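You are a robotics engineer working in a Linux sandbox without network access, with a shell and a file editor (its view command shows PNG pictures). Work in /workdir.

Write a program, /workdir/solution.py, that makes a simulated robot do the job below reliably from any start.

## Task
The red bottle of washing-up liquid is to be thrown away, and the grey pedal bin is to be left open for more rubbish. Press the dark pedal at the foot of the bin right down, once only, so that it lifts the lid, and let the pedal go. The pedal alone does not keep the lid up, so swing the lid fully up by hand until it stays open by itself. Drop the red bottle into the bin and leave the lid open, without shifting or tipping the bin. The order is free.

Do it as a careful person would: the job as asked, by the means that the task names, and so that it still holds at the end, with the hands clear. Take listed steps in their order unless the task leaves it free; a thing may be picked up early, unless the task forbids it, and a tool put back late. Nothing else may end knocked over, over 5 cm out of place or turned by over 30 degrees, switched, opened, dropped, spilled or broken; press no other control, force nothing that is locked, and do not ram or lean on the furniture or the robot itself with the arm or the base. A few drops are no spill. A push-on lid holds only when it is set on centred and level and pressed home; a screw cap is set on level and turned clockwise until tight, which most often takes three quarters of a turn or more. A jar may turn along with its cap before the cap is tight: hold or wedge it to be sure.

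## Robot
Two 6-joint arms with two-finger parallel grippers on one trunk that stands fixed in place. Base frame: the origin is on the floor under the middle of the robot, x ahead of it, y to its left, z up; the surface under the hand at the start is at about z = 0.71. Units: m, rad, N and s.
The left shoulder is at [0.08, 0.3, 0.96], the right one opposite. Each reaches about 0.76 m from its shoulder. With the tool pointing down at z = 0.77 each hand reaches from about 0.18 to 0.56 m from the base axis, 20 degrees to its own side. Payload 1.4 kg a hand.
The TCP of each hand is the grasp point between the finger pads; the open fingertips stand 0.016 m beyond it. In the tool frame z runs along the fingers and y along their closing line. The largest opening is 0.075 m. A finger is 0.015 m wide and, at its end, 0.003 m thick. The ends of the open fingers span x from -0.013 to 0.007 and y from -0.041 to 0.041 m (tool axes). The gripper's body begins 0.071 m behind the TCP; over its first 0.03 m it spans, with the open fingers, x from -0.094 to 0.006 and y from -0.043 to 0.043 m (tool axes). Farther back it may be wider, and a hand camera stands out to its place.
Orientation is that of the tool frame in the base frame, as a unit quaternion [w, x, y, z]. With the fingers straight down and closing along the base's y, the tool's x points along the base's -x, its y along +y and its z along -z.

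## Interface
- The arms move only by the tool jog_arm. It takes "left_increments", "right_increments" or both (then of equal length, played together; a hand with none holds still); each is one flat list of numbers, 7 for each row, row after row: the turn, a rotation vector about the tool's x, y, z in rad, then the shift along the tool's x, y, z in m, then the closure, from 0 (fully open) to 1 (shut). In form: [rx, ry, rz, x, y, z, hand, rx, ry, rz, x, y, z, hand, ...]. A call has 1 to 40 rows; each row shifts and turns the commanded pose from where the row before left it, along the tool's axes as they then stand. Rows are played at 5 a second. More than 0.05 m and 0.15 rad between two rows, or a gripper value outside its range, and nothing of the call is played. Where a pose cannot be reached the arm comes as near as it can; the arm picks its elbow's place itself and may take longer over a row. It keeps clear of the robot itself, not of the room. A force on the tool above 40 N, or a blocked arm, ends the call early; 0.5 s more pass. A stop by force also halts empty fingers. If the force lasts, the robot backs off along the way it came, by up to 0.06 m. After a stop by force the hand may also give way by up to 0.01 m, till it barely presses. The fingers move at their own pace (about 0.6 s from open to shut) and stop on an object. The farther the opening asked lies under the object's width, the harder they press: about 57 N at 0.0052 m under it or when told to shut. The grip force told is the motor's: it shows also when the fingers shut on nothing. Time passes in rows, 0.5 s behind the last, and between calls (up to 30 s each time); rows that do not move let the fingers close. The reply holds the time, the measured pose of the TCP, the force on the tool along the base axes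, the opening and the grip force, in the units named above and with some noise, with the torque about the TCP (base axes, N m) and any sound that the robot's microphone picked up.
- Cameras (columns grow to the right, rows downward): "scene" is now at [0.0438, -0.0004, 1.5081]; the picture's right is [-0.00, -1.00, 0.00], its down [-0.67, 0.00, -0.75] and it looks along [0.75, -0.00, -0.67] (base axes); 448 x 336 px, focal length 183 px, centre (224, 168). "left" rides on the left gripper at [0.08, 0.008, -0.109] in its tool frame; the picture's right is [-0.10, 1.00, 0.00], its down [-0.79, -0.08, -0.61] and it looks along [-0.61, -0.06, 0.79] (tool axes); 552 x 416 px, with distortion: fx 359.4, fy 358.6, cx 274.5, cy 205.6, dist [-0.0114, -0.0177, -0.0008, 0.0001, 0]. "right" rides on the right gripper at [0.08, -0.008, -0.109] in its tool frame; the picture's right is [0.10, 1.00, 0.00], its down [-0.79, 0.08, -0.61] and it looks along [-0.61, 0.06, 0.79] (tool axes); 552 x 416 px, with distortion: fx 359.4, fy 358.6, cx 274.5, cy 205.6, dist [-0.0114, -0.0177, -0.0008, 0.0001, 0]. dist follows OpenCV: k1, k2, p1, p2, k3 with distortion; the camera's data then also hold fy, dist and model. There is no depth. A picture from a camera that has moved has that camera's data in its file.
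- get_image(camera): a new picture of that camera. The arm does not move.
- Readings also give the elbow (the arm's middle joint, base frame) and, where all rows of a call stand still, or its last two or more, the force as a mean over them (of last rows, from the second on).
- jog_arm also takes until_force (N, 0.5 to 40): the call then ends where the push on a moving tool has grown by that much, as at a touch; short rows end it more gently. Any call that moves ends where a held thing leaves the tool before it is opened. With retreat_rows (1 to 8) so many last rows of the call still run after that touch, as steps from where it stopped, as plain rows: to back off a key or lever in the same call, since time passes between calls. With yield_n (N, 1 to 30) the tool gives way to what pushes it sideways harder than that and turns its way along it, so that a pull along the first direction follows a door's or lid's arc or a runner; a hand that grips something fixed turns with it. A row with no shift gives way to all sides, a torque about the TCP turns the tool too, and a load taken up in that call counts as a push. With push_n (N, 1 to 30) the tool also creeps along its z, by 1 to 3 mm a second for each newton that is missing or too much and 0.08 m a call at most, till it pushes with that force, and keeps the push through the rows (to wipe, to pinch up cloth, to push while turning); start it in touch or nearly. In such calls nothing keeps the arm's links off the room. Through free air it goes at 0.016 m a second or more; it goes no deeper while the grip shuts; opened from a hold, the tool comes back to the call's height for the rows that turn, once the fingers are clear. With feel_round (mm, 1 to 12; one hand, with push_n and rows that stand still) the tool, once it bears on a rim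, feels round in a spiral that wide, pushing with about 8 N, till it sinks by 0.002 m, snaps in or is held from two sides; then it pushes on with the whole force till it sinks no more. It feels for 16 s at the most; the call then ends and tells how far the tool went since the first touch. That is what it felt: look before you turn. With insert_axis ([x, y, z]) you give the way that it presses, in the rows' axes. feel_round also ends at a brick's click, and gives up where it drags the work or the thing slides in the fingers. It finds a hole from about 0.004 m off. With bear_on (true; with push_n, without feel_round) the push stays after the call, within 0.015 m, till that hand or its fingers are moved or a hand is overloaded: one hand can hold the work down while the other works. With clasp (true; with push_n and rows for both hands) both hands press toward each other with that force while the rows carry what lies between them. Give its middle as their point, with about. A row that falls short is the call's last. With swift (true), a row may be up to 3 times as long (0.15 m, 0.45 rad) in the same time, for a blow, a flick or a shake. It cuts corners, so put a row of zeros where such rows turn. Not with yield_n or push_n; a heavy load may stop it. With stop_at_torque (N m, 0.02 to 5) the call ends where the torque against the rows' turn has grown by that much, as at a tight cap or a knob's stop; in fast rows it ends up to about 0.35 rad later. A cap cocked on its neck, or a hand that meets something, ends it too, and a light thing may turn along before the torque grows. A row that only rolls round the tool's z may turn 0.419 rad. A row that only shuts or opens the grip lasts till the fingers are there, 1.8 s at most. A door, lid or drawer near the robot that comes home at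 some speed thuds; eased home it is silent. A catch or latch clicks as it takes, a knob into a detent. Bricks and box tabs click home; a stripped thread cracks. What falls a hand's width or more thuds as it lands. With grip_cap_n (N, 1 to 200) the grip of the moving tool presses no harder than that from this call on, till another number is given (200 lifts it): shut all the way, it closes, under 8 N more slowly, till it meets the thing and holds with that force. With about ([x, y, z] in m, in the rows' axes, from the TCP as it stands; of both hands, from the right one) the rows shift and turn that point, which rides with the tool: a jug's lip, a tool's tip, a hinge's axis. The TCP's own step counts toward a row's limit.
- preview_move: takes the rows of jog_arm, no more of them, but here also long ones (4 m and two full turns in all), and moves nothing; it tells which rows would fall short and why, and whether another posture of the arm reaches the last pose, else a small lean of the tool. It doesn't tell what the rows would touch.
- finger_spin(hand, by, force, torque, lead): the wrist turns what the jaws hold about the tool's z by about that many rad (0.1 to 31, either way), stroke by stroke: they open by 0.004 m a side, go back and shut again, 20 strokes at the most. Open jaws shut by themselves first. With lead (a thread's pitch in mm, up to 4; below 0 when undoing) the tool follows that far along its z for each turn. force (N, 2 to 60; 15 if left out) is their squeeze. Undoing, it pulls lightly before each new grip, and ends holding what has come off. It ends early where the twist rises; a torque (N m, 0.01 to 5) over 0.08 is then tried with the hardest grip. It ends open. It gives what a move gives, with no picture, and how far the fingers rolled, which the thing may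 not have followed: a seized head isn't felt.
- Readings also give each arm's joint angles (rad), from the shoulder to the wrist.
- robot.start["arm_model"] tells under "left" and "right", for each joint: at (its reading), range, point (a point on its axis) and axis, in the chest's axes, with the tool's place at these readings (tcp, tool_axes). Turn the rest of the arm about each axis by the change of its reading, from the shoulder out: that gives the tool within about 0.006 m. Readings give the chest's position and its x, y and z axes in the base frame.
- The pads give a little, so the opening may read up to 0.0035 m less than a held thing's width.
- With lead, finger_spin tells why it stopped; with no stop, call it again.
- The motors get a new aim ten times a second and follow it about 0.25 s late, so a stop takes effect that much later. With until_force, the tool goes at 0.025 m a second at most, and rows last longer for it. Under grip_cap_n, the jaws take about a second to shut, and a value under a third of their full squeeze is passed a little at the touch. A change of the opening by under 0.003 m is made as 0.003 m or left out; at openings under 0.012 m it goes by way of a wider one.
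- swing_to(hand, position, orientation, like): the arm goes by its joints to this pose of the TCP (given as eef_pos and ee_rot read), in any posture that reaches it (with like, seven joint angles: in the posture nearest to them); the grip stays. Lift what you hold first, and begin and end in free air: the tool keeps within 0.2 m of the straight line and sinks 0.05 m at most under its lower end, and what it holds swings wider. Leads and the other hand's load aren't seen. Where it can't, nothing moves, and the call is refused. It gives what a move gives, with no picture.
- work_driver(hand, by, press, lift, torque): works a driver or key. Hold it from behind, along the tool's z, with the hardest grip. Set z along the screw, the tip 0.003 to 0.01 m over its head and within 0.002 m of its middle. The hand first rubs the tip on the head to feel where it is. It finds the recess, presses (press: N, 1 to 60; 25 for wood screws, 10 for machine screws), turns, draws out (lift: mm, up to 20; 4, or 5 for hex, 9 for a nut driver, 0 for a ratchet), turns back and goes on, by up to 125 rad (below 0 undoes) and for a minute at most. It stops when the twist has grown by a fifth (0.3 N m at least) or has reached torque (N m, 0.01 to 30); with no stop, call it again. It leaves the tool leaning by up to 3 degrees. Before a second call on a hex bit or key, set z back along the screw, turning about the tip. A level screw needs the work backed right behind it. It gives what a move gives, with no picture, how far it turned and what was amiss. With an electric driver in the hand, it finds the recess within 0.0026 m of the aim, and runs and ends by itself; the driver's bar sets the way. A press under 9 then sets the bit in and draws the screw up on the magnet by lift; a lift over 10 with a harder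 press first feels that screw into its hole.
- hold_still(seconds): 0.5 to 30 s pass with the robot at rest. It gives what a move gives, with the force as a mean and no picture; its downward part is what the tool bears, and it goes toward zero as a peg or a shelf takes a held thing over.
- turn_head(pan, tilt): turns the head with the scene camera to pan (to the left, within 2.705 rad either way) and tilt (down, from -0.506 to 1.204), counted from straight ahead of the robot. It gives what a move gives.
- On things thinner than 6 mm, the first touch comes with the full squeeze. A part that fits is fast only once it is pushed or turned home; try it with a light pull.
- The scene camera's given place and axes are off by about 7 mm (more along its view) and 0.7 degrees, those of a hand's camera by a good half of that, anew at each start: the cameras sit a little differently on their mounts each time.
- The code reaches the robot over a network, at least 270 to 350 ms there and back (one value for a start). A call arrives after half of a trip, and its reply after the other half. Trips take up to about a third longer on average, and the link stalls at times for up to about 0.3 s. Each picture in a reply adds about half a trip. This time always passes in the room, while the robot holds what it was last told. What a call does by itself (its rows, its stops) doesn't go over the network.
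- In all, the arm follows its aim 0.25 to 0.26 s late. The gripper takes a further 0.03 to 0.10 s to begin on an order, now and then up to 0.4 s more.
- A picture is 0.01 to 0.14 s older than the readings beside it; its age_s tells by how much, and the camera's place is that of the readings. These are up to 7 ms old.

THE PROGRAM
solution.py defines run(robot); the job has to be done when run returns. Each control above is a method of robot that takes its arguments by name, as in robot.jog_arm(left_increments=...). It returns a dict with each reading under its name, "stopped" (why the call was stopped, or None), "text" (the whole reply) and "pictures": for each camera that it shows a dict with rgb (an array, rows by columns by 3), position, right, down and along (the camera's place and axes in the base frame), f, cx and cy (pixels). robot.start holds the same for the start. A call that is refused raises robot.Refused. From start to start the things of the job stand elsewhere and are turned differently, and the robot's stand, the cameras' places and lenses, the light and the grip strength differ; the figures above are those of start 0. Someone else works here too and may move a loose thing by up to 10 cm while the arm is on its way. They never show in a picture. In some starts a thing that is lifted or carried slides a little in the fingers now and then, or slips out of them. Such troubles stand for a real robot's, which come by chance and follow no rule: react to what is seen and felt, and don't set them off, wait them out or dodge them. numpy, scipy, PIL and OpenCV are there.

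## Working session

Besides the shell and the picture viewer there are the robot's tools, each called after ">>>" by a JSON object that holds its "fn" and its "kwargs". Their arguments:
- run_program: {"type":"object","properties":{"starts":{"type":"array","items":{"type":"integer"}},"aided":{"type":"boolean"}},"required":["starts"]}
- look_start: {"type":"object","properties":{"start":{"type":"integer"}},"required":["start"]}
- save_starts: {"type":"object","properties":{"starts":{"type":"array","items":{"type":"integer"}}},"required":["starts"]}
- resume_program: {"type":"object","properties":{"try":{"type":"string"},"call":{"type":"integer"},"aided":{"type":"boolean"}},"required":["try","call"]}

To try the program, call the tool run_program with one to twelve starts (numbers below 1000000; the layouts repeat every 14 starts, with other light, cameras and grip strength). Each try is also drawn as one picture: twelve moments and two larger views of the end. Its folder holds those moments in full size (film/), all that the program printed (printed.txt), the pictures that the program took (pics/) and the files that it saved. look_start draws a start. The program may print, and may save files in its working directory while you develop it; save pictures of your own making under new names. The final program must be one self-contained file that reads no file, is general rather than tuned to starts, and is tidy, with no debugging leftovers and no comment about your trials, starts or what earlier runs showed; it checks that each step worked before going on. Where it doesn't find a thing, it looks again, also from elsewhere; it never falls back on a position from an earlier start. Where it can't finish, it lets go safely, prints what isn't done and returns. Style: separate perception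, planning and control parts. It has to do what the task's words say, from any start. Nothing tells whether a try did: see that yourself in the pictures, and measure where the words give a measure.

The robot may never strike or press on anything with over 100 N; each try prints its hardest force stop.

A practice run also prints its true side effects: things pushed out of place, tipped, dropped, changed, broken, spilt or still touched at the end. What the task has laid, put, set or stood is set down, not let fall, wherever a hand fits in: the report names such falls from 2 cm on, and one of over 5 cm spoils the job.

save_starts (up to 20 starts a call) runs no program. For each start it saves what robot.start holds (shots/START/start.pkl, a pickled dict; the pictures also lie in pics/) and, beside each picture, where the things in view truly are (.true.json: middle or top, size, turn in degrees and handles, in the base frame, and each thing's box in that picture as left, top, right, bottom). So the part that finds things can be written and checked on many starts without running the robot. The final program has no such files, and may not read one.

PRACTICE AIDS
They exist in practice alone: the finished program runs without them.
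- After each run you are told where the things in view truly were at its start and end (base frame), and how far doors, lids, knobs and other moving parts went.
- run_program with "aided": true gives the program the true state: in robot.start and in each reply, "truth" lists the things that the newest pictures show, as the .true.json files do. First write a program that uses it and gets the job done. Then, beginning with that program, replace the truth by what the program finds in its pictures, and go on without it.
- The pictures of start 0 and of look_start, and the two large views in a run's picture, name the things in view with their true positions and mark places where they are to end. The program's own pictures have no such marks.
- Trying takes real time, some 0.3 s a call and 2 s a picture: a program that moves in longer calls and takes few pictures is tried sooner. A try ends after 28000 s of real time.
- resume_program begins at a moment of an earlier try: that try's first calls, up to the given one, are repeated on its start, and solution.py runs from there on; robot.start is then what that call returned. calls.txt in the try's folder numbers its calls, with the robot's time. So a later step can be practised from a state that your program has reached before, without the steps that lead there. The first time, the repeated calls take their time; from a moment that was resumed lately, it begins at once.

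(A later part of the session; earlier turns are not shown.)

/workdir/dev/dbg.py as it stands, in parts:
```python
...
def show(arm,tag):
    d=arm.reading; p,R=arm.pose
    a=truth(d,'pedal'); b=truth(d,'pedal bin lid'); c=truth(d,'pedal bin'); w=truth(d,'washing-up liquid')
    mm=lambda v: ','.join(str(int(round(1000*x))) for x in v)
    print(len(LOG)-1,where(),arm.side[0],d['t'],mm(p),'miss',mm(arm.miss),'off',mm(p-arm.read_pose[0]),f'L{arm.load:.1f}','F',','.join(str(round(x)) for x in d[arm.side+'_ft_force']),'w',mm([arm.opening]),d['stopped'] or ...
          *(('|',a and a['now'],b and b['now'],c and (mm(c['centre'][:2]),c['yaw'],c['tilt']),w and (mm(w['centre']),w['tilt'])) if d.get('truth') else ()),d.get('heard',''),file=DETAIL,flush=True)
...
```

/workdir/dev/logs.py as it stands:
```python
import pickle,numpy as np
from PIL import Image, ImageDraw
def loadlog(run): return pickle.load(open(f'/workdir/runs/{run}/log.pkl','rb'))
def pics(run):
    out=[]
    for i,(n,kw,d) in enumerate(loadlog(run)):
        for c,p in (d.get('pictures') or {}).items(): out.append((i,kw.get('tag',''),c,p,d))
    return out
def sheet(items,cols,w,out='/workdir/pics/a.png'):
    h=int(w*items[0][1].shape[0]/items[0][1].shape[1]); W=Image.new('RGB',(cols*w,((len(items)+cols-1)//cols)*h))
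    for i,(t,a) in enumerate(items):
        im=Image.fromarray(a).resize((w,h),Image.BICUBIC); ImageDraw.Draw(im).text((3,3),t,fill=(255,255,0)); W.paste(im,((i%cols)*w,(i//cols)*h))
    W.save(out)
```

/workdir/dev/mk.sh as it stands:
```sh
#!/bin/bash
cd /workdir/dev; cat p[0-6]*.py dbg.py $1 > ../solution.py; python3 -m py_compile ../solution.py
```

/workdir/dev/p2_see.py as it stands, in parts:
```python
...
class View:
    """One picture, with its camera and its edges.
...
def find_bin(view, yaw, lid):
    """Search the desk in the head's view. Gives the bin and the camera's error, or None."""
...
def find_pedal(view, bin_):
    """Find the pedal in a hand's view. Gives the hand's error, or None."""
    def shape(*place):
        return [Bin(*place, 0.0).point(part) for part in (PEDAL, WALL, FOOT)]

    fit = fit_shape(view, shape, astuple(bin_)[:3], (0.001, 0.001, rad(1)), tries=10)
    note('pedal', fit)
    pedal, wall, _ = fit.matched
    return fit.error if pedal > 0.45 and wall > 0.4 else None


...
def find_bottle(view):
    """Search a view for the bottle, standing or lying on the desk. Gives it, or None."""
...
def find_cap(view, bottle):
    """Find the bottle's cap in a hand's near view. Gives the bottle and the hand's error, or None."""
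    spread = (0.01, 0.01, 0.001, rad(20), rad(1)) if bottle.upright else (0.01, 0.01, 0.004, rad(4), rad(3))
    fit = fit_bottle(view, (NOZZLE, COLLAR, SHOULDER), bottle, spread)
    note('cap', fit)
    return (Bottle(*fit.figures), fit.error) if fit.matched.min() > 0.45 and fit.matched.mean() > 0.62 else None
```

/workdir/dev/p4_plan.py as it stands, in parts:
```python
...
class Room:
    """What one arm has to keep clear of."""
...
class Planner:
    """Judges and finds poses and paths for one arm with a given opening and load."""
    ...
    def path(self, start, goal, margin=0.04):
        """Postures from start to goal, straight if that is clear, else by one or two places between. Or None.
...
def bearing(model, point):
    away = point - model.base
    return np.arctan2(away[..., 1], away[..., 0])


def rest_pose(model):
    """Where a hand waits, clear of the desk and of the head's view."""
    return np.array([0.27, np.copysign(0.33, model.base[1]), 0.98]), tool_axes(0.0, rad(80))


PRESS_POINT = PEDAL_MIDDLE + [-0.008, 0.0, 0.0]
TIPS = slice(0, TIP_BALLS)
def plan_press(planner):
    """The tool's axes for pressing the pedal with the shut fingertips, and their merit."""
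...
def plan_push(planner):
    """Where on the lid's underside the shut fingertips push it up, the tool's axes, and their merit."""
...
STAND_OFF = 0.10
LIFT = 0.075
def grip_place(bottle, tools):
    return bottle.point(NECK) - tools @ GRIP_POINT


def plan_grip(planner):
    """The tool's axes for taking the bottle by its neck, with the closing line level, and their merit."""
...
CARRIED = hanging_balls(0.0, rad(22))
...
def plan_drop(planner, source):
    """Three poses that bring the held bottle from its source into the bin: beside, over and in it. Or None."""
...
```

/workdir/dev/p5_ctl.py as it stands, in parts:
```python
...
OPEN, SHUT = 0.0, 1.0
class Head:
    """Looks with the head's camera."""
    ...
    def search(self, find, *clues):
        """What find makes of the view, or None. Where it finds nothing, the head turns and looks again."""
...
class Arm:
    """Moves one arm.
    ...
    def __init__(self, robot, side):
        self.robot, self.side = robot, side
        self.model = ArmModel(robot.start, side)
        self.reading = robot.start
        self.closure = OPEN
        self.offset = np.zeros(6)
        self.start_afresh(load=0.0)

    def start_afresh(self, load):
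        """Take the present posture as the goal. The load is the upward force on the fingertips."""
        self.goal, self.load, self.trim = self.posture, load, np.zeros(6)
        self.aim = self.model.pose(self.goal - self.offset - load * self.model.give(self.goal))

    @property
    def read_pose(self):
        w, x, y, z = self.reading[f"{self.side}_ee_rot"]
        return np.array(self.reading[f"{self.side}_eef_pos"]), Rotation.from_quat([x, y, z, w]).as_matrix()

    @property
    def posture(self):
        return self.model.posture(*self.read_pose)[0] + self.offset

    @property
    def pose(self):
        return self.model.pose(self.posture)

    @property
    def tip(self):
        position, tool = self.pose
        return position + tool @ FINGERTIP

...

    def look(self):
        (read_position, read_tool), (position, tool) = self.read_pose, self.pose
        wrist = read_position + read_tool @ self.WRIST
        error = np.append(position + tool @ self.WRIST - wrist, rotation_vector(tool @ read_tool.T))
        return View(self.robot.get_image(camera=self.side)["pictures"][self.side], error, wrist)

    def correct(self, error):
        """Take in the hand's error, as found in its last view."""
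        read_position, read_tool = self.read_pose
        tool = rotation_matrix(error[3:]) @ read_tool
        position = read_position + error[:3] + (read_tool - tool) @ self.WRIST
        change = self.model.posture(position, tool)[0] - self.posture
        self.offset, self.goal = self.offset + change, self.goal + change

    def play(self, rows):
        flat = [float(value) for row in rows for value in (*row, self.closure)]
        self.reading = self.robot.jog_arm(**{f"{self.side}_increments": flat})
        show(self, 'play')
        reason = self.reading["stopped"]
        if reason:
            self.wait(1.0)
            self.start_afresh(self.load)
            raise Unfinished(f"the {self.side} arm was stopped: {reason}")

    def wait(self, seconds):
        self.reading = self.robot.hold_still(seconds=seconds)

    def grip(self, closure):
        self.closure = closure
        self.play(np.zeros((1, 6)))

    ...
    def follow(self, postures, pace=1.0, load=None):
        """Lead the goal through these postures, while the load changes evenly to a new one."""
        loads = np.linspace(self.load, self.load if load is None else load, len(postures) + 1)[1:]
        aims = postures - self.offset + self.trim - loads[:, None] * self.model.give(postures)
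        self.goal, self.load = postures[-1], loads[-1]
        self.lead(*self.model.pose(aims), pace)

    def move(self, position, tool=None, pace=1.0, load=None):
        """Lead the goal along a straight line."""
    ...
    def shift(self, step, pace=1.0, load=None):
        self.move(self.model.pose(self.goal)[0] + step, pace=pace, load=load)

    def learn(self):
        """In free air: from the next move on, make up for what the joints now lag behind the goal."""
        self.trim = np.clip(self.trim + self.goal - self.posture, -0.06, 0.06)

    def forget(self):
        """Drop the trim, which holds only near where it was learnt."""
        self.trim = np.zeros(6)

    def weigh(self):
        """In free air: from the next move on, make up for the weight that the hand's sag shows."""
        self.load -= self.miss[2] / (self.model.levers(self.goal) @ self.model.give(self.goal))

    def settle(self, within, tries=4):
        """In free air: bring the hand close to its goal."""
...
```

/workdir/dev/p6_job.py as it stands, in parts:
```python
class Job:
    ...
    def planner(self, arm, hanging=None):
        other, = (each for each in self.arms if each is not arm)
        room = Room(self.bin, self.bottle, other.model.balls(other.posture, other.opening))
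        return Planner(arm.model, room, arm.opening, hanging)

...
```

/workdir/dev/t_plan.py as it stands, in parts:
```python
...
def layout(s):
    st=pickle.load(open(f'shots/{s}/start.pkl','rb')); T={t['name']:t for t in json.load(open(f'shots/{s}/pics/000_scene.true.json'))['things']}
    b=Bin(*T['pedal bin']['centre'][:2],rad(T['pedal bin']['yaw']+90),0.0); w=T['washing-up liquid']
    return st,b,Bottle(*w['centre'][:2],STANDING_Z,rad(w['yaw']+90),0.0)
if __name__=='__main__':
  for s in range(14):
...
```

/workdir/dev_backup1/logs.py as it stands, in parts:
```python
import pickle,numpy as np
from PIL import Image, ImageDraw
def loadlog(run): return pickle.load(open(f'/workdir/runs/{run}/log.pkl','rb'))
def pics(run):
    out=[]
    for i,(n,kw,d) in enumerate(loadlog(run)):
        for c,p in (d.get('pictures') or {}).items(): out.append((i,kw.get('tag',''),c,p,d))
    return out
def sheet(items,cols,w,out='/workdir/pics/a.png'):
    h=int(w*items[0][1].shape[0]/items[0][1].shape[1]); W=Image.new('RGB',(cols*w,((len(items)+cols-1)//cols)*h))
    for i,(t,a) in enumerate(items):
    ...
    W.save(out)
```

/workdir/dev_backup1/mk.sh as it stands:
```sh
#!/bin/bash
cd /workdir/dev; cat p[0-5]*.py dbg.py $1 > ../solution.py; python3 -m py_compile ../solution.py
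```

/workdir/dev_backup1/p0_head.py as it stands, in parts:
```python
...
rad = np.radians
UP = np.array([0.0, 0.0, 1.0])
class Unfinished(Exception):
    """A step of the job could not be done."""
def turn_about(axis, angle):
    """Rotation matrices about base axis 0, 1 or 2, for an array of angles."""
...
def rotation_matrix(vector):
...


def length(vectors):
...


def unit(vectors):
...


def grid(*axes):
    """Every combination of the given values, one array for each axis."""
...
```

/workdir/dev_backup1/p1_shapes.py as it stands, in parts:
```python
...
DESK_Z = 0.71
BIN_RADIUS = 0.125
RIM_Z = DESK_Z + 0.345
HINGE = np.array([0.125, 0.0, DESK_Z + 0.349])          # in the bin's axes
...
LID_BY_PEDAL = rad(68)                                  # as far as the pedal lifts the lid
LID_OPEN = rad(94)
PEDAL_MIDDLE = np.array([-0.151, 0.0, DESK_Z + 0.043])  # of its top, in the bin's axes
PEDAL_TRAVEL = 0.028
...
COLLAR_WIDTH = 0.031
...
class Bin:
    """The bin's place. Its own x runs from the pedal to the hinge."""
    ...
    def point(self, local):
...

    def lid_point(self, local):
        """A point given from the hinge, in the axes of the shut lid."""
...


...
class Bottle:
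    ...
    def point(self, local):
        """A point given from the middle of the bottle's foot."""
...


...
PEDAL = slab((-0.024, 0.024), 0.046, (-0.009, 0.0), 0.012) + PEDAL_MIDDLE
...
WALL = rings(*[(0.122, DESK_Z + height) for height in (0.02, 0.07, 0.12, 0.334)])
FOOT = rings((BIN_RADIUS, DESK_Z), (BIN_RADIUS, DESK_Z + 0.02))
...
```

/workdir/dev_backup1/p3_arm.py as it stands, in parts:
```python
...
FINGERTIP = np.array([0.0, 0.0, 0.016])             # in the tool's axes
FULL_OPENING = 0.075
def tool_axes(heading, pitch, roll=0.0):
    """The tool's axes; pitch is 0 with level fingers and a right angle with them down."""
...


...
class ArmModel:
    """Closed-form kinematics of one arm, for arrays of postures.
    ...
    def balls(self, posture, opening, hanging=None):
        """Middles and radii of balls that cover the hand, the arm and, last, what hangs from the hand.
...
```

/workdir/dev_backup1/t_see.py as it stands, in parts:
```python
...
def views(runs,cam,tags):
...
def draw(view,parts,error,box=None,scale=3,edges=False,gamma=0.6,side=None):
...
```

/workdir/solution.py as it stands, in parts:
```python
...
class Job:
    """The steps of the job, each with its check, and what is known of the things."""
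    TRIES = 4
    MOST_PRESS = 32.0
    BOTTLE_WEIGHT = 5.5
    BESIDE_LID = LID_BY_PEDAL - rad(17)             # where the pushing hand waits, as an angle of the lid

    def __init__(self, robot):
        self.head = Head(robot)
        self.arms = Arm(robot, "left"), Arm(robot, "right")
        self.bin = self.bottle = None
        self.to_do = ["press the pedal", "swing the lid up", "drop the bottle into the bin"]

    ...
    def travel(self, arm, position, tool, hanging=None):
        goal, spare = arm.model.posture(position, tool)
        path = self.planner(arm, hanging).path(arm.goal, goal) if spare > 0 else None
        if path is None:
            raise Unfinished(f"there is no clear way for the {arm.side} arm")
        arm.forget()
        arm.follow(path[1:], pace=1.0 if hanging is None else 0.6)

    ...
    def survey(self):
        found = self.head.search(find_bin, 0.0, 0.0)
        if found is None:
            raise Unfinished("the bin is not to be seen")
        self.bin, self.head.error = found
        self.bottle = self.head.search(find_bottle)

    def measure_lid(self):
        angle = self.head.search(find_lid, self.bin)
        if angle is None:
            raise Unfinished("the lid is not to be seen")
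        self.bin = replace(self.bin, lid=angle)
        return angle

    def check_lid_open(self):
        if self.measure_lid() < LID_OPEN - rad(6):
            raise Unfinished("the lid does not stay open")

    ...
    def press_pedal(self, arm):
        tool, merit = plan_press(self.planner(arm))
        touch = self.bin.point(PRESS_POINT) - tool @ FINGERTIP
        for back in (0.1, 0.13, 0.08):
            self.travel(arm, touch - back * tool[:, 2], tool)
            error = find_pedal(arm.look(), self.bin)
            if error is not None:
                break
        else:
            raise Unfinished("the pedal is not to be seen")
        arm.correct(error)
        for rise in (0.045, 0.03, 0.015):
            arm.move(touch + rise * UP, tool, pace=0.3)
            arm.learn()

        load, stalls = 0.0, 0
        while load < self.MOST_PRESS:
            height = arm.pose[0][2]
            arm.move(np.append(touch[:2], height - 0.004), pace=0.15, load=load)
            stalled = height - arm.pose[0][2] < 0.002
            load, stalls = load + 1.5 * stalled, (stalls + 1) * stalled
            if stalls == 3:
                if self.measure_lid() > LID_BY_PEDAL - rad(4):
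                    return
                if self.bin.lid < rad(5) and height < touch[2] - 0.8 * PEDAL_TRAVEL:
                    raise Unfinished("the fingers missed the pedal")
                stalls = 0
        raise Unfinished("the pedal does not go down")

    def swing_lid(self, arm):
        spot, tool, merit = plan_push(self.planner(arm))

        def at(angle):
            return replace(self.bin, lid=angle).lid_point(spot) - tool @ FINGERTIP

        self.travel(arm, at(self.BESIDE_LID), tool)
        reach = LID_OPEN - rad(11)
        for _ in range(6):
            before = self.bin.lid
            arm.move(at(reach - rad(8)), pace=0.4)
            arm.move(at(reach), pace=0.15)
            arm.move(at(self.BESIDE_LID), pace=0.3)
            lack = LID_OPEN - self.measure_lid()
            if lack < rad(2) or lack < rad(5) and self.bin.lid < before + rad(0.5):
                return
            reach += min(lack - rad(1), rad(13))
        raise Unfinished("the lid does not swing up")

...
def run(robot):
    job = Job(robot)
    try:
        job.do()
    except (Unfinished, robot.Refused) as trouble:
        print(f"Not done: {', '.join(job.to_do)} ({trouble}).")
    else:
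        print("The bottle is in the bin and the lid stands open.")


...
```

View /workdir/pics/a.png

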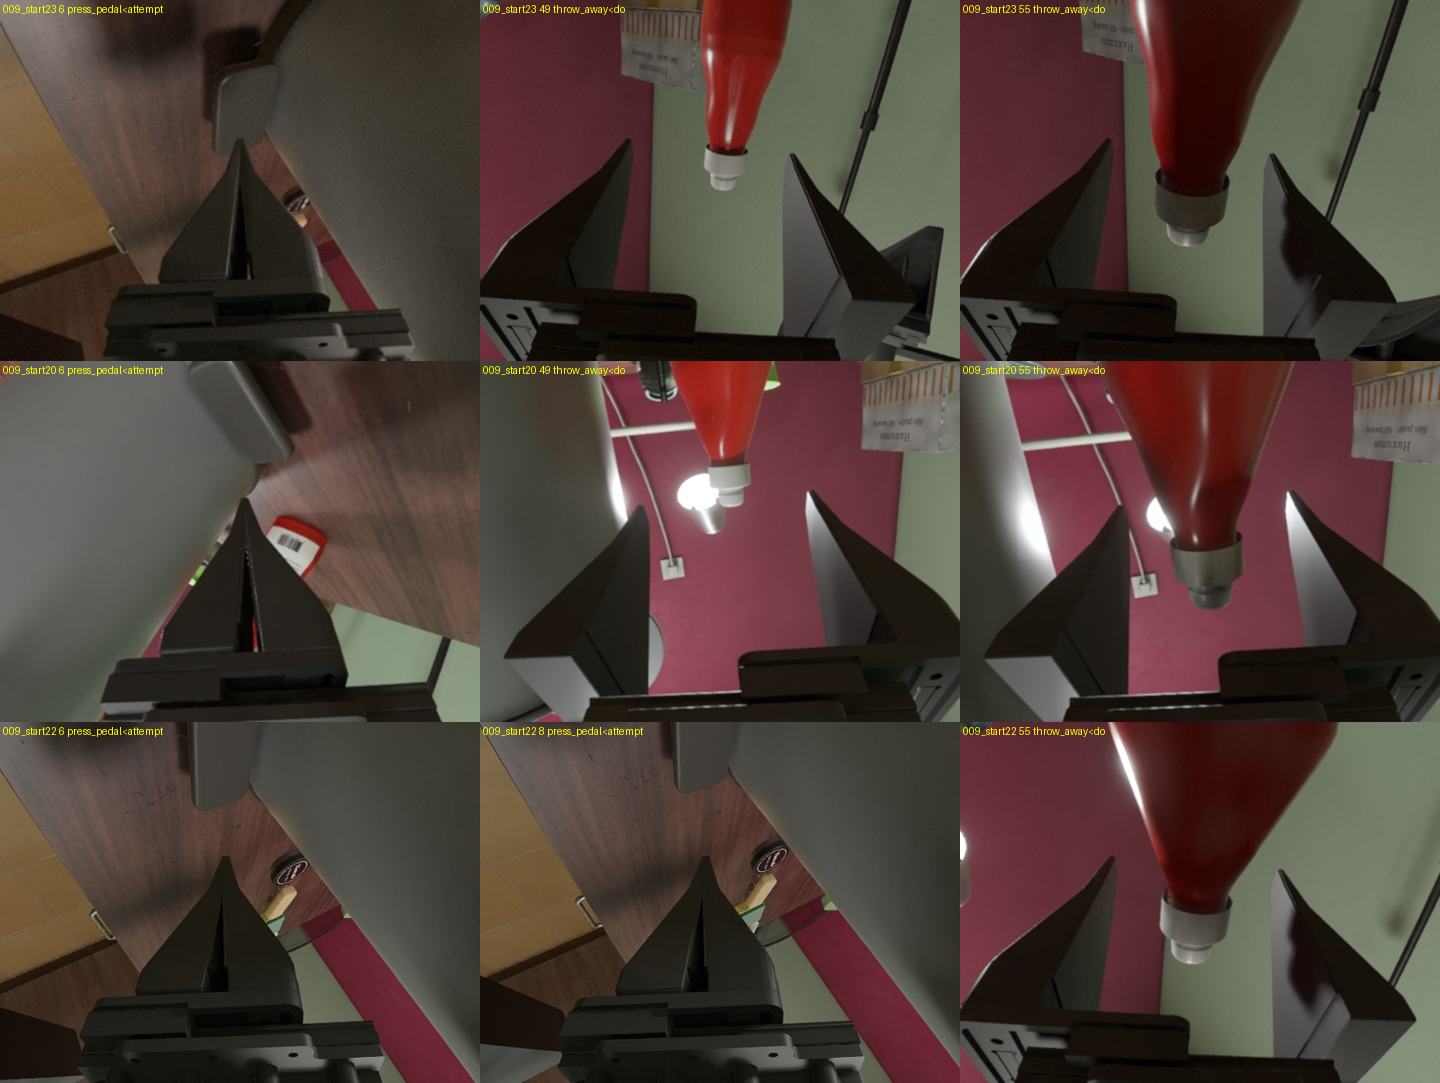

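```bash
cd /workdir; grep -E 'press_pedal' runs/009_start22/detail.txt | head -9 | cut -c1-120; cat > dev/t_ped.py <<'E'
exec(open('dev/t_see.py').read())
def note(t,f):
    global F; F=f
items=[]
for r in sys.argv[1:]:
    log=loadlog(r); b,_=find_bin(View([d for n,k,d in log if n=='get_image'][0]['pictures']['scene']),0.0,0.0)
    tags={k.get('tag') for n,k,d in log if 'pedal' in k.get('tag','')}
    for _,t,v,d,st in views([r],'left',tags):
        e=find_pedal(v,b); f=F
        c=(b.point(PRESS_POINT)-v.pivot-f.error[:3])@rotation_matrix(f.error[3:])+v.pivot
        print(r,e is not None,round(f.score),f.matched.round(2),((c-b.point(PRESS_POINT))*1e3).round(1))
        items.append((r,draw(v,[Bin(*f.figures,0.0).point(p) for p in (PEDAL,WALL,FOOT)],f.error,box=(0,0,552,416),gamma=0.5)))
sheet(items,min(4,len(items)),480)
E
python3 dev/t_ped.py 009_start23 009_start20 009_start22
```

```text
5 travel<press_pedal l 14.4 349,-60,850 miss 1,-4,-2 off 0,0,0 L0.0 F -1,2,1 w 0  | -0.0 -0.0 ('550,-100', -90.0, 0) ('5
7 travel<press_pedal l 17.5 338,-55,871 miss -2,2,2 off 0,0,0 L0.0 F 3,-5,0 w 0  | -0.0 -0.0 ('550,-100', -90.0, 0) ('52
9 press_pedal<attempt l 23.3 392,-100,814 miss 1,-2,-3 off -6,-15,27 L0.0 F -4,4,2 w 0  | -0.0 -0.0 ('550,-100', -90.0, 
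10 press_pedal<attempt l 24.7 395,-103,799 miss -1,2,-3 off -6,-15,27 L0.0 F -1,1,2 w 0  | -0.0 -0.0 ('550,-100', -90.0,
11 press_pedal<attempt l 26.2 395,-103,789 miss -2,2,-7 off -6,-16,27 L0.0 F -1,1,4 w 0  | 0.0 -0.0 ('550,-100', -90.0, 
12 press_pedal<attempt l 27.6 396,-104,788 miss -2,3,-4 off -6,-16,27 L0.0 F -3,3,6 w 0  | 0.0 -0.0 ('550,-100', -90.0, 
13 press_pedal<attempt l 29.3 396,-104,788 miss -2,3,-4 off -6,-16,27 L1.5 F -1,0,7 w 0  | 0.0 -0.0 ('550,-100', -90.0, 
14 press_pedal<attempt l 30.9 396,-104,788 miss -2,3,-4 off -6,-16,27 L3.0 F -3,2,9 w 0  | 0.0 -0.0 ('550,-100', -90.0, 
16 press_pedal<attempt l 33.1 395,-104,787 miss -2,2,-4 off -6,-16,27 L4.5 F -2,1,11 w 0  | 0.0 -0.0 ('550,-100', -90.0,
009_start23 True 94 [0.57 0.77 0.84] [ -2.8 -28.9   8.7]
009_start20 True 72 [0.59 0.6  0.77] [-10.6  -0.4 -10. ]
009_start22 False 91 [0.39 0.95 0.56] [-13.1  21.9  -8.9]
009_start22 True 94 [0.53 0.96 0.86] [ -0.8  15.7 -28.5]
```

View /workdir/pics/a.png

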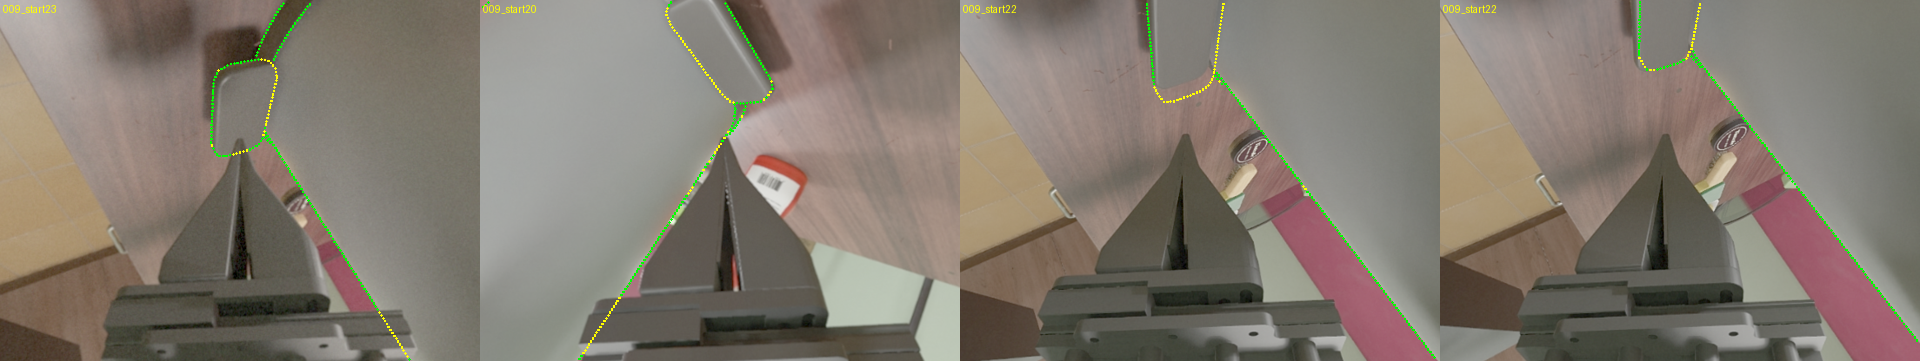

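```bash
cd /workdir; python3 - <<'E'
p='/workdir/dev/p4_plan.py'; s=open(p).read()
s=s.rstrip('\n')+'''


HAND_CAMERA = np.array([0.08, 0.0, -0.109])         # its place and its view between the fingers, in the tool's axes
CLEAR_VIEW = np.array([-0.5, 0.0, 0.87])


def plan_peek(planner):
    """A pose from which the hand's camera looks down into the bin, and its merit."""
    bottom = planner.room.bin.point([0.0, 0.0, DESK_Z])
    heading = bearing(planner.model, bottom)
    swing, pitch, roll, short, rise = grid(rad(np.arange(-60, 61, 15)), rad(np.arange(20, 71, 10)), rad([-105, 105]),
                                           np.arange(0.03, 0.13, 0.03), np.arange(0.12, 0.29, 0.04))
    eyes = bottom + (RIM_Z - DESK_Z + rise[:, None]) * UP - short[:, None] * turn_about(2, heading)[:, 0]
    tools = tool_axes(heading + swing, pitch, roll)
    places = eyes - tools @ HAND_CAMERA
    askew = length(unit(bottom - eyes) - tools @ CLEAR_VIEW)
    merit = planner.merit(places, tools)
    best = np.argmax(np.minimum(merit, 0.045) - 0.06 * askew - 0.15 * short)
    print('   ', np.degrees([swing[best],pitch[best],roll[best],askew[best]]), short[best], rise[best])
    return (places[best], tools[best]), merit[best]


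'''
open(p,'w').write(s)
E
cat > dev/t_peek.py <<'E'
exec(open('dev/t_plan.py').read().split("if __name__")[0])
for s in (0,2,3,6,11):
    st,b,bo=layout(s); far=(np.array([[0,0,5.]]),np.array([0.]))
    for k in ('left','right'):
        t=time.time(); P=Planner(ArmModel(st,k),Room(replace(b,lid=LID_OPEN),None,far),0.075)
        (p,T),m=plan_peek(P); path=P.path(P.model.posture(*rest_pose(P.model))[0],P.model.posture(p,T)[0]); print(s,k,p,round(m,3),P.model.posture(p,T)[0],path is not None and len(path),round(time.time()-t,1))
E
python3 dev/t_peek.py
```

```text
    [   0.      30.    -105.      47.526] 0.09 0.16
0 left [ 0.594 -0.036  1.143] 0.046 [-0.438  0.724  0.698  0.687 -0.213 -1.708] 91 0.2
    [   0.      50.    -105.      35.214] 0.09 0.2
0 right [ 0.488 -0.042  1.158] 0.047 [ 0.695  0.479  0.736  1.253 -0.195 -1.594] 91 0.2
    [  0.     30.    105.     47.526] 0.09 0.16
2 left [ 0.441 -0.2    1.143] 0.046 [-1.044  0.701  0.737  0.67   0.214  1.707] 91 0.1
    [   0.      50.    -105.      38.831] 0.03 0.2
2 right [ 0.498 -0.069  1.158] 0.049 [ 0.639  0.452  0.777  1.239 -0.198 -1.592] 91 0.2
    [   0.      20.    -105.      52.317] 0.12 0.16
3 left [ 0.628 -0.029  1.158] 0.052 [-0.405  0.724  0.794  0.411 -0.224 -1.749] 91 0.1
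    [   0.      40.    -105.      42.943] 0.06 0.16
3 right [ 0.584 -0.03   1.129] 0.042 [ 0.605  0.658  0.715  0.913 -0.198 -1.663] 91 0.1
    [  15.      20.    -105.      54.468] 0.12 0.16
6 left [ 0.631 -0.071  1.158] 0.031 [-0.53   0.811  0.643  0.466  0.065 -1.856] 61 0.0
    [   0.      50.    -105.      33.645] 0.12 0.2
6 right [ 0.52  -0.116  1.158] 0.05 [ 0.534  0.452  0.777  1.238 -0.198 -1.592] 91 0.1
    [   0.      30.    -105.      47.526] 0.09 0.16
11 left [ 0.584 -0.032  1.143] 0.046 [-0.437  0.648  0.827  0.633 -0.217 -1.705] 91 0.1
    [   0.      50.    -105.      35.214] 0.09 0.2
11 right [ 0.477 -0.038  1.158] 0.051 [ 0.716  0.435  0.804  1.229 -0.199 -1.59 ] 91 0.1
```

```bash
cd /workdir; sed -i 's/grid(rad(np.arange(-60, 61, 15)), rad(np.arange(20, 71, 10)), rad(\[-105, 105\]),/grid(rad(np.arange(-105, 106, 15)), rad(np.arange(20, 71, 10)), rad(np.arange(100, 261, 20)),/' dev/p4_plan.py; python3 dev/t_peek.py
```

```text
    [ 45.     50.    160.      2.113] 0.12 0.16
0 left [ 0.472 -0.05   1.083] 0.006 [-0.942  0.831  0.509  1.401  0.589  1.873] 91 0.2
    [-30.     50.    220.     16.062] 0.09 0.2
0 right [ 0.497 -0.086  1.132] 0.046 [ 0.699  0.467  0.908  1.254 -0.497 -1.741] 91 0.2
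    [ 45.     50.    160.      2.113] 0.12 0.16
2 left [ 0.428 -0.092  1.083] 0.006 [-1.056  0.798  0.57   1.374  0.589  1.871] 91 0.2
    [-30.     50.    220.     21.543] 0.03 0.2
2 right [ 0.504 -0.114  1.132] 0.047 [ 0.644  0.444  0.941  1.245 -0.499 -1.737] 91 0.2
    [-15.     30.    100.     49.817] 0.12 0.16
3 left [ 0.497 -0.151  1.148] 0.048 [-0.86   0.641  0.803  0.651 -0.04   1.768] 91 0.2
    [-30.     50.    220.     13.579] 0.12 0.2
3 right [ 0.52  -0.1    1.132] 0.038 [ 0.645  0.552  0.775  1.297 -0.491 -1.752] 91 0.2
    [-15.     20.    100.     56.022] 0.12 0.12
6 left [ 0.499 -0.223  1.125] 0.024 [-0.92   0.772  0.837  0.311 -0.061  1.767] 91 0.1
    [-30.     50.    220.     13.579] 0.12 0.2
6 right [ 0.521 -0.161  1.132] 0.048 [ 0.539  0.445  0.941  1.245 -0.499 -1.738] 91 0.2
    [-30.     40.    220.     19.504] 0.12 0.2
11 left [ 0.511 -0.042  1.138] 0.028 [-0.425  0.735  0.582  1.126 -0.574 -1.871] 91 0.2
    [-30.     50.    220.     16.062] 0.09 0.2
11 right [ 0.486 -0.082  1.132] 0.049 [ 0.721  0.43   0.963  1.238 -0.5   -1.735] 91 0.2
```

```bash
cd /workdir; python3 - <<'E'
p='/workdir/dev/p4_plan.py'; s=open(p).read()
s=s[:s.index('HAND_CAMERA =')]
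s=s.replace('''PRESS_POINT = PEDAL''','''def plan_retreat(planner, position, tool):
    """A place a short way back along the fingers and up."""
    back, rise = grid((0.0, 0.04, 0.08), (0.0, 0.04, 0.08))
    places = position - back[:, None] * tool[:, 2] + rise[:, None] * UP
    merit = planner.merit(places, np.tile(tool, (len(places), 1, 1)))
    return places[np.argmax(np.minimum(merit, 0.03) + 0.1 * back + 0.05 * rise)]


PRESS_POINT = PEDAL''')
open(p,'w').write(s)

p='/workdir/dev/p2_see.py'; s=open(p).read()
s=s.replace("return fit.error if pedal > 0.45 and wall > 0.4 else None","return fit.error if pedal > 0.35 and wall > 0.4 else None")
s=s.replace("spread = (0.01, 0.01, 0.001, rad(20), rad(1)) if bottle.upright else (0.01, 0.01, 0.004, rad(4), rad(3))","spread = (0.015, 0.015, 0.001, rad(20), rad(1)) if bottle.upright else (0.015, 0.015, 0.004, rad(4), rad(3))")
open(p,'w').write(s)

p='/workdir/dev/p5_ctl.py'; s=open(p).read()
s=s.replace('''    def look(self):
        (read''','''    @property
    def holding(self):
        return self.closure == SHUT and 0.008 < self.opening < FULL_OPENING - 0.008

    def look(self):
        (read''')
s=s.replace('''        self.reading = self.robot.jog_arm(**{f"{self.side}_increments": flat})
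        show(self, 'play')
''','''        self.take_in(self.robot.jog_arm(**{f"{self.side}_increments": flat}))
''')
s=s.replace("self.start_afresh(self.load)\n","self.start_afresh(self.load if self.holding else 0.0)\n")
s=s.replace('''        self.reading = self.robot.hold_still(seconds=seconds)
''','''        self.take_in(self.robot.hold_still(seconds=seconds))
''')
s=s.replace('''    def play(self, rows):''','''    def take_in(self, reading):
        self.reading = reading
        self.sounds += reading.get("heard") or ""
        show(self, 'play')

    def play(self, rows):''')
s=s.replace("        self.closure = OPEN\n","        self.closure = OPEN\n        self.sounds = \"\"\n")
open(p,'w').write(s)
E
cat > dev/p6_job.py <<'E'
class Job:
    """The steps of the job, each with its check, and what is known of the things."""
    TRIES = 4
    LEAST_MERIT = 0.012
    MOST_PRESS = 32.0
    BOTTLE_WEIGHT = 5.5
    BEFORE_LID = LID_BY_PEDAL - rad(17)             # where the pushing hand waits, as an angle of the lid

    def __init__(self, robot):
        self.head = Head(robot)
        self.arms = Arm(robot, "left"), Arm(robot, "right")
        self.bin = self.bottle = None
        self.to_do = ["press the pedal", "leave the lid fully open", "drop the bottle into the bin"]

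    def do(self):
        for arm in self.arms:
            arm.closure = SHUT
            arm.move(*rest_pose(arm.model))
        self.survey()
        pusher, presser = self.arms_nearest(self.bin.point(HINGE))

        self.press_pedal(presser)
        self.to_do.remove("press the pedal")

        # The hand on the pedal also steadies the bin while the lid is pushed to its stop.
        self.swing_lid(pusher)
        self.withdraw(pusher)
        self.release_pedal(presser)
        self.withdraw(presser)
        self.check_lid_open()

        self.throw_away()
        self.to_do.remove("drop the bottle into the bin")
        self.check_lid_open()

    def stand_down(self):
        """Take both hands off whatever they touch, as far as that can be done."""
        for arm in sorted(self.arms, key=lambda arm: arm.load):
            try:
                if arm.load > 0:
                    self.release_pedal(arm)
                if self.bin is not None:
                    self.withdraw(arm)
            except Unfinished as trouble:
                print(f"The {arm.side} arm stays where it is: {trouble}.")

    # Getting about

    def arms_nearest(self, point):
        return sorted(self.arms, key=lambda arm: length(point - arm.model.base))

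    def planner(self, arm, hanging=None):
        other, = (each for each in self.arms if each is not arm)
        room = Room(self.bin, self.bottle, other.model.balls(other.posture, other.opening))
        return Planner(arm.model, room, arm.opening, hanging)

    def travel(self, arm, position, tool, hanging=None):
        goal, spare = arm.model.posture(position, tool)
        path = self.planner(arm, hanging).path(arm.goal, goal) if spare > 0 else None
        if path is None:
            raise Unfinished(f"there is no clear way for the {arm.side} arm")
        arm.forget()
        arm.follow(path[1:], pace=1.0 if hanging is None else 0.6)

    def back_off(self, arm):
        arm.forget()
        arm.move(plan_retreat(self.planner(arm), *arm.pose), pace=0.4, load=0.0)

    def withdraw(self, arm):
        self.bottle = find_bottle(self.head.look()) or self.bottle
        self.travel(arm, *rest_pose(arm.model))

    # Looking

    def survey(self):
        found = self.head.search(find_bin, 0.0, 0.0)
        if found is None:
            raise Unfinished("the bin is not to be seen")
        self.bin, self.head.error = found
        self.bottle = self.search_bottle()

    def search_bottle(self):
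        """The bottle on the desk, as the head sees it or else one of the hands. Or None."""
        bottle = self.head.search(find_bottle)
        for arm in self.arms:
            bottle = bottle or find_bottle(arm.look())
        return bottle

    def measure_lid(self):
        angle = self.head.search(find_lid, self.bin)
        if angle is None:
            raise Unfinished("the lid is not to be seen")
        self.bin = replace(self.bin, lid=angle)
        return angle

    def check_lid_open(self):
        if self.measure_lid() < LID_OPEN - rad(6):
            raise Unfinished("the lid does not stay open")

    # The pedal and the lid

    def press_pedal(self, arm):
        """Press the pedal right down and keep it there. Once it has clicked, it is not tried again."""
        for _ in range(self.TRIES):
            arm.sounds = ""
            try:
                self.bear_down(arm, self.aim_at_pedal(arm))
                return
            except Unfinished as trouble:
                if "click" in arm.sounds or self.bin.lid > rad(30):
                    raise
                print(f"Beginning anew at the pedal: {trouble}.")
            self.back_off(arm)
            self.withdraw(arm)
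            self.survey()
        raise Unfinished("the pedal could not be pressed")

    def aim_at_pedal(self, arm):
        """Bring the shut fingertips just over the pedal. Gives the hand's place at the touch."""
        tool, merit = plan_press(self.planner(arm))
        if merit < self.LEAST_MERIT:
            raise Unfinished("there is no room for the hand at the pedal")
        touch = self.bin.point(PRESS_POINT) - tool @ FINGERTIP

        # The first sighting only brings the whole pedal into view for the second.
        sightings = 0
        for aside, back in ((0.015, 0.12), (0.015, 0.1), (0.04, 0.14), (-0.01, 0.14), (0.015, 0.11)):
            self.travel(arm, touch + tool @ (aside, 0.0, -back), tool)
            error = find_pedal(arm.look(), self.bin)
            if error is not None:
                arm.correct(error)
                sightings += 1
            if sightings == 2:
                break
        else:
            raise Unfinished("the pedal is not where it was seen")

        for rise in (0.05, 0.035, 0.02):
            arm.move(touch + rise * UP, tool, pace=0.3)
            arm.learn()
        return touch

    def bear_down(self, arm, touch):
        """Follow the pedal down in short steps, pressing harder only where it stalls, till it has lifted the lid."""
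        load, stalls = 0.0, 0
        while load < self.MOST_PRESS:
            height = arm.pose[0][2]
            arm.move(np.append(touch[:2], height - 0.004), pace=0.15, load=load)
            stalled = height - arm.pose[0][2] < 0.002
            load, stalls = load + 1.5 * stalled, (stalls + 1) * stalled
            if stalls == 3:
                stalls = 0
                if self.measure_lid() > LID_BY_PEDAL - rad(4):
                    return
                if self.bin.lid < rad(5) and height < touch[2] - 0.8 * PEDAL_TRAVEL:
                    raise Unfinished("the fingers are not on the pedal")
        raise Unfinished("the pedal does not go down")

    def swing_lid(self, arm):
        """Push the lid up from below, each time only by what it is seen to lack, so as not to tip the bin."""
        spot, tool, merit = plan_push(self.planner(arm))
        if merit < self.LEAST_MERIT:
            raise Unfinished("there is no room for the hand under the lid")

        def at(angle):
            return replace(self.bin, lid=angle).lid_point(spot) - tool @ FINGERTIP

        self.travel(arm, at(self.BEFORE_LID), tool)
        reach = LID_OPEN - rad(11)
        for _ in range(self.TRIES + 2):
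            before = self.bin.lid
            arm.move(at(reach - rad(8)), pace=0.4)
            arm.move(at(reach), pace=0.15)
            arm.move(at(self.BEFORE_LID), pace=0.3)
            lack = LID_OPEN - self.measure_lid()
            at_its_stop = lack < rad(5) and self.bin.lid < before + rad(0.5)
            if lack < rad(2) or at_its_stop:
                return
            reach += min(lack - rad(1), rad(13))
        raise Unfinished("the lid does not swing up")

    def release_pedal(self, arm):
        """Let the pedal go briskly, so that it springs all the way back."""
        arm.forget()
        arm.shift(0.08 * UP, load=0.0)
        if arm.tip[2] < PEDAL_MIDDLE[2] + 0.01:
            raise Unfinished("the hand did not come off the pedal")

    # The bottle

    def throw_away(self):
        """Carry the bottle into the bin. Where it is moved or lost on the way, find it and begin anew."""
        over_bin = False
        for _ in range(self.TRIES + 1):
            self.bottle = self.search_bottle()
            if self.bottle is None:
                if over_bin:
                    return
                raise Unfinished("the bottle is not to be seen")
            arm, tool = self.choose_grip()
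            try:
                self.take_bottle(arm, tool)
                self.carry_into_bin(arm)
            except Unfinished as trouble:
                print(f"Beginning anew at the bottle: {trouble}.")
            over_bin = length((arm.pose[0] - self.bin.point(np.zeros(3)))[:2]) < BIN_RADIUS
            self.let_go(arm)
            if not over_bin:
                self.back_off(arm)
            self.withdraw(arm)
        raise Unfinished("the bottle could not be brought into the bin")

    def choose_grip(self):
        """The nearest arm that has room to take the bottle, and its tool's axes for that."""
        grips = [(arm, *plan_grip(replace(self.planner(arm), opening=FULL_OPENING)))
                 for arm in self.arms_nearest(self.bottle.collar)]
        arm, tool, merit = max(grips, key=lambda grip: min(grip[2], 0.02))
        if merit < self.LEAST_MERIT:
            raise Unfinished("no hand has room to take the bottle")
        return arm, tool

    def take_bottle(self, arm, tool):
        """Grip the bottle by its neck and lift it. The hand's camera guides the last stretch."""
        arm.grip(OPEN)
        self.travel(arm, grip_place(self.bottle, tool) + tool @ (0.015, 0.0, -STAND_OFF), tool)
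        for back in (0.06, 0.03, 0.0, 0.0):
            found = find_cap(arm.look(), self.bottle)
            if found is None or length(found[0].collar - self.bottle.collar) > 0.025:
                raise Unfinished("the bottle is not where it was seen")
            self.bottle, error = found
            arm.correct(error)
            arm.learn()
            arm.move(grip_place(self.bottle, tool) - back * tool[:, 2], tool, pace=0.4)
        arm.settle(0.004)
        arm.grip(SHUT)
        if abs(arm.opening - COLLAR_WIDTH) > 0.008:
            raise Unfinished("the fingers did not close on the bottle's neck")
        arm.shift(np.zeros(3), pace=0.3, load=-self.BOTTLE_WEIGHT)
        for _ in range(3):
            arm.shift(LIFT / 3 * UP, pace=0.3)
            self.check_holding(arm)
            arm.weigh()

    def check_holding(self, arm):
        if not arm.holding:
            raise Unfinished("the bottle slipped out of the fingers")

    def carry_into_bin(self, arm):
        source, self.bottle = self.bottle.collar, None
        poses = plan_drop(self.planner(arm), source)
        if poses is None:
            raise Unfinished(f"the {arm.side} arm does not reach over the bin")
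        beside, over, inside = poses
        self.travel(arm, *beside, hanging=CARRIED)
        for pose in (over, inside):
            arm.settle(0.006)
            self.check_holding(arm)
            arm.move(*pose, pace=0.45)
        arm.settle(0.006)

    def let_go(self, arm):
        arm.grip(OPEN)
        arm.wait(1.0)
        arm.start_afresh(load=0.0)


def run(robot):
    job = Job(robot)
    try:
        job.do()
    except (Unfinished, robot.Refused) as trouble:
        job.stand_down()
        print(f"Not done: {', '.join(job.to_do)}. The reason: {trouble}.")
    else:
        print("The bottle is in the bin and the lid stands open.")
E
dev/mk.sh
```

```text
(no output)
```

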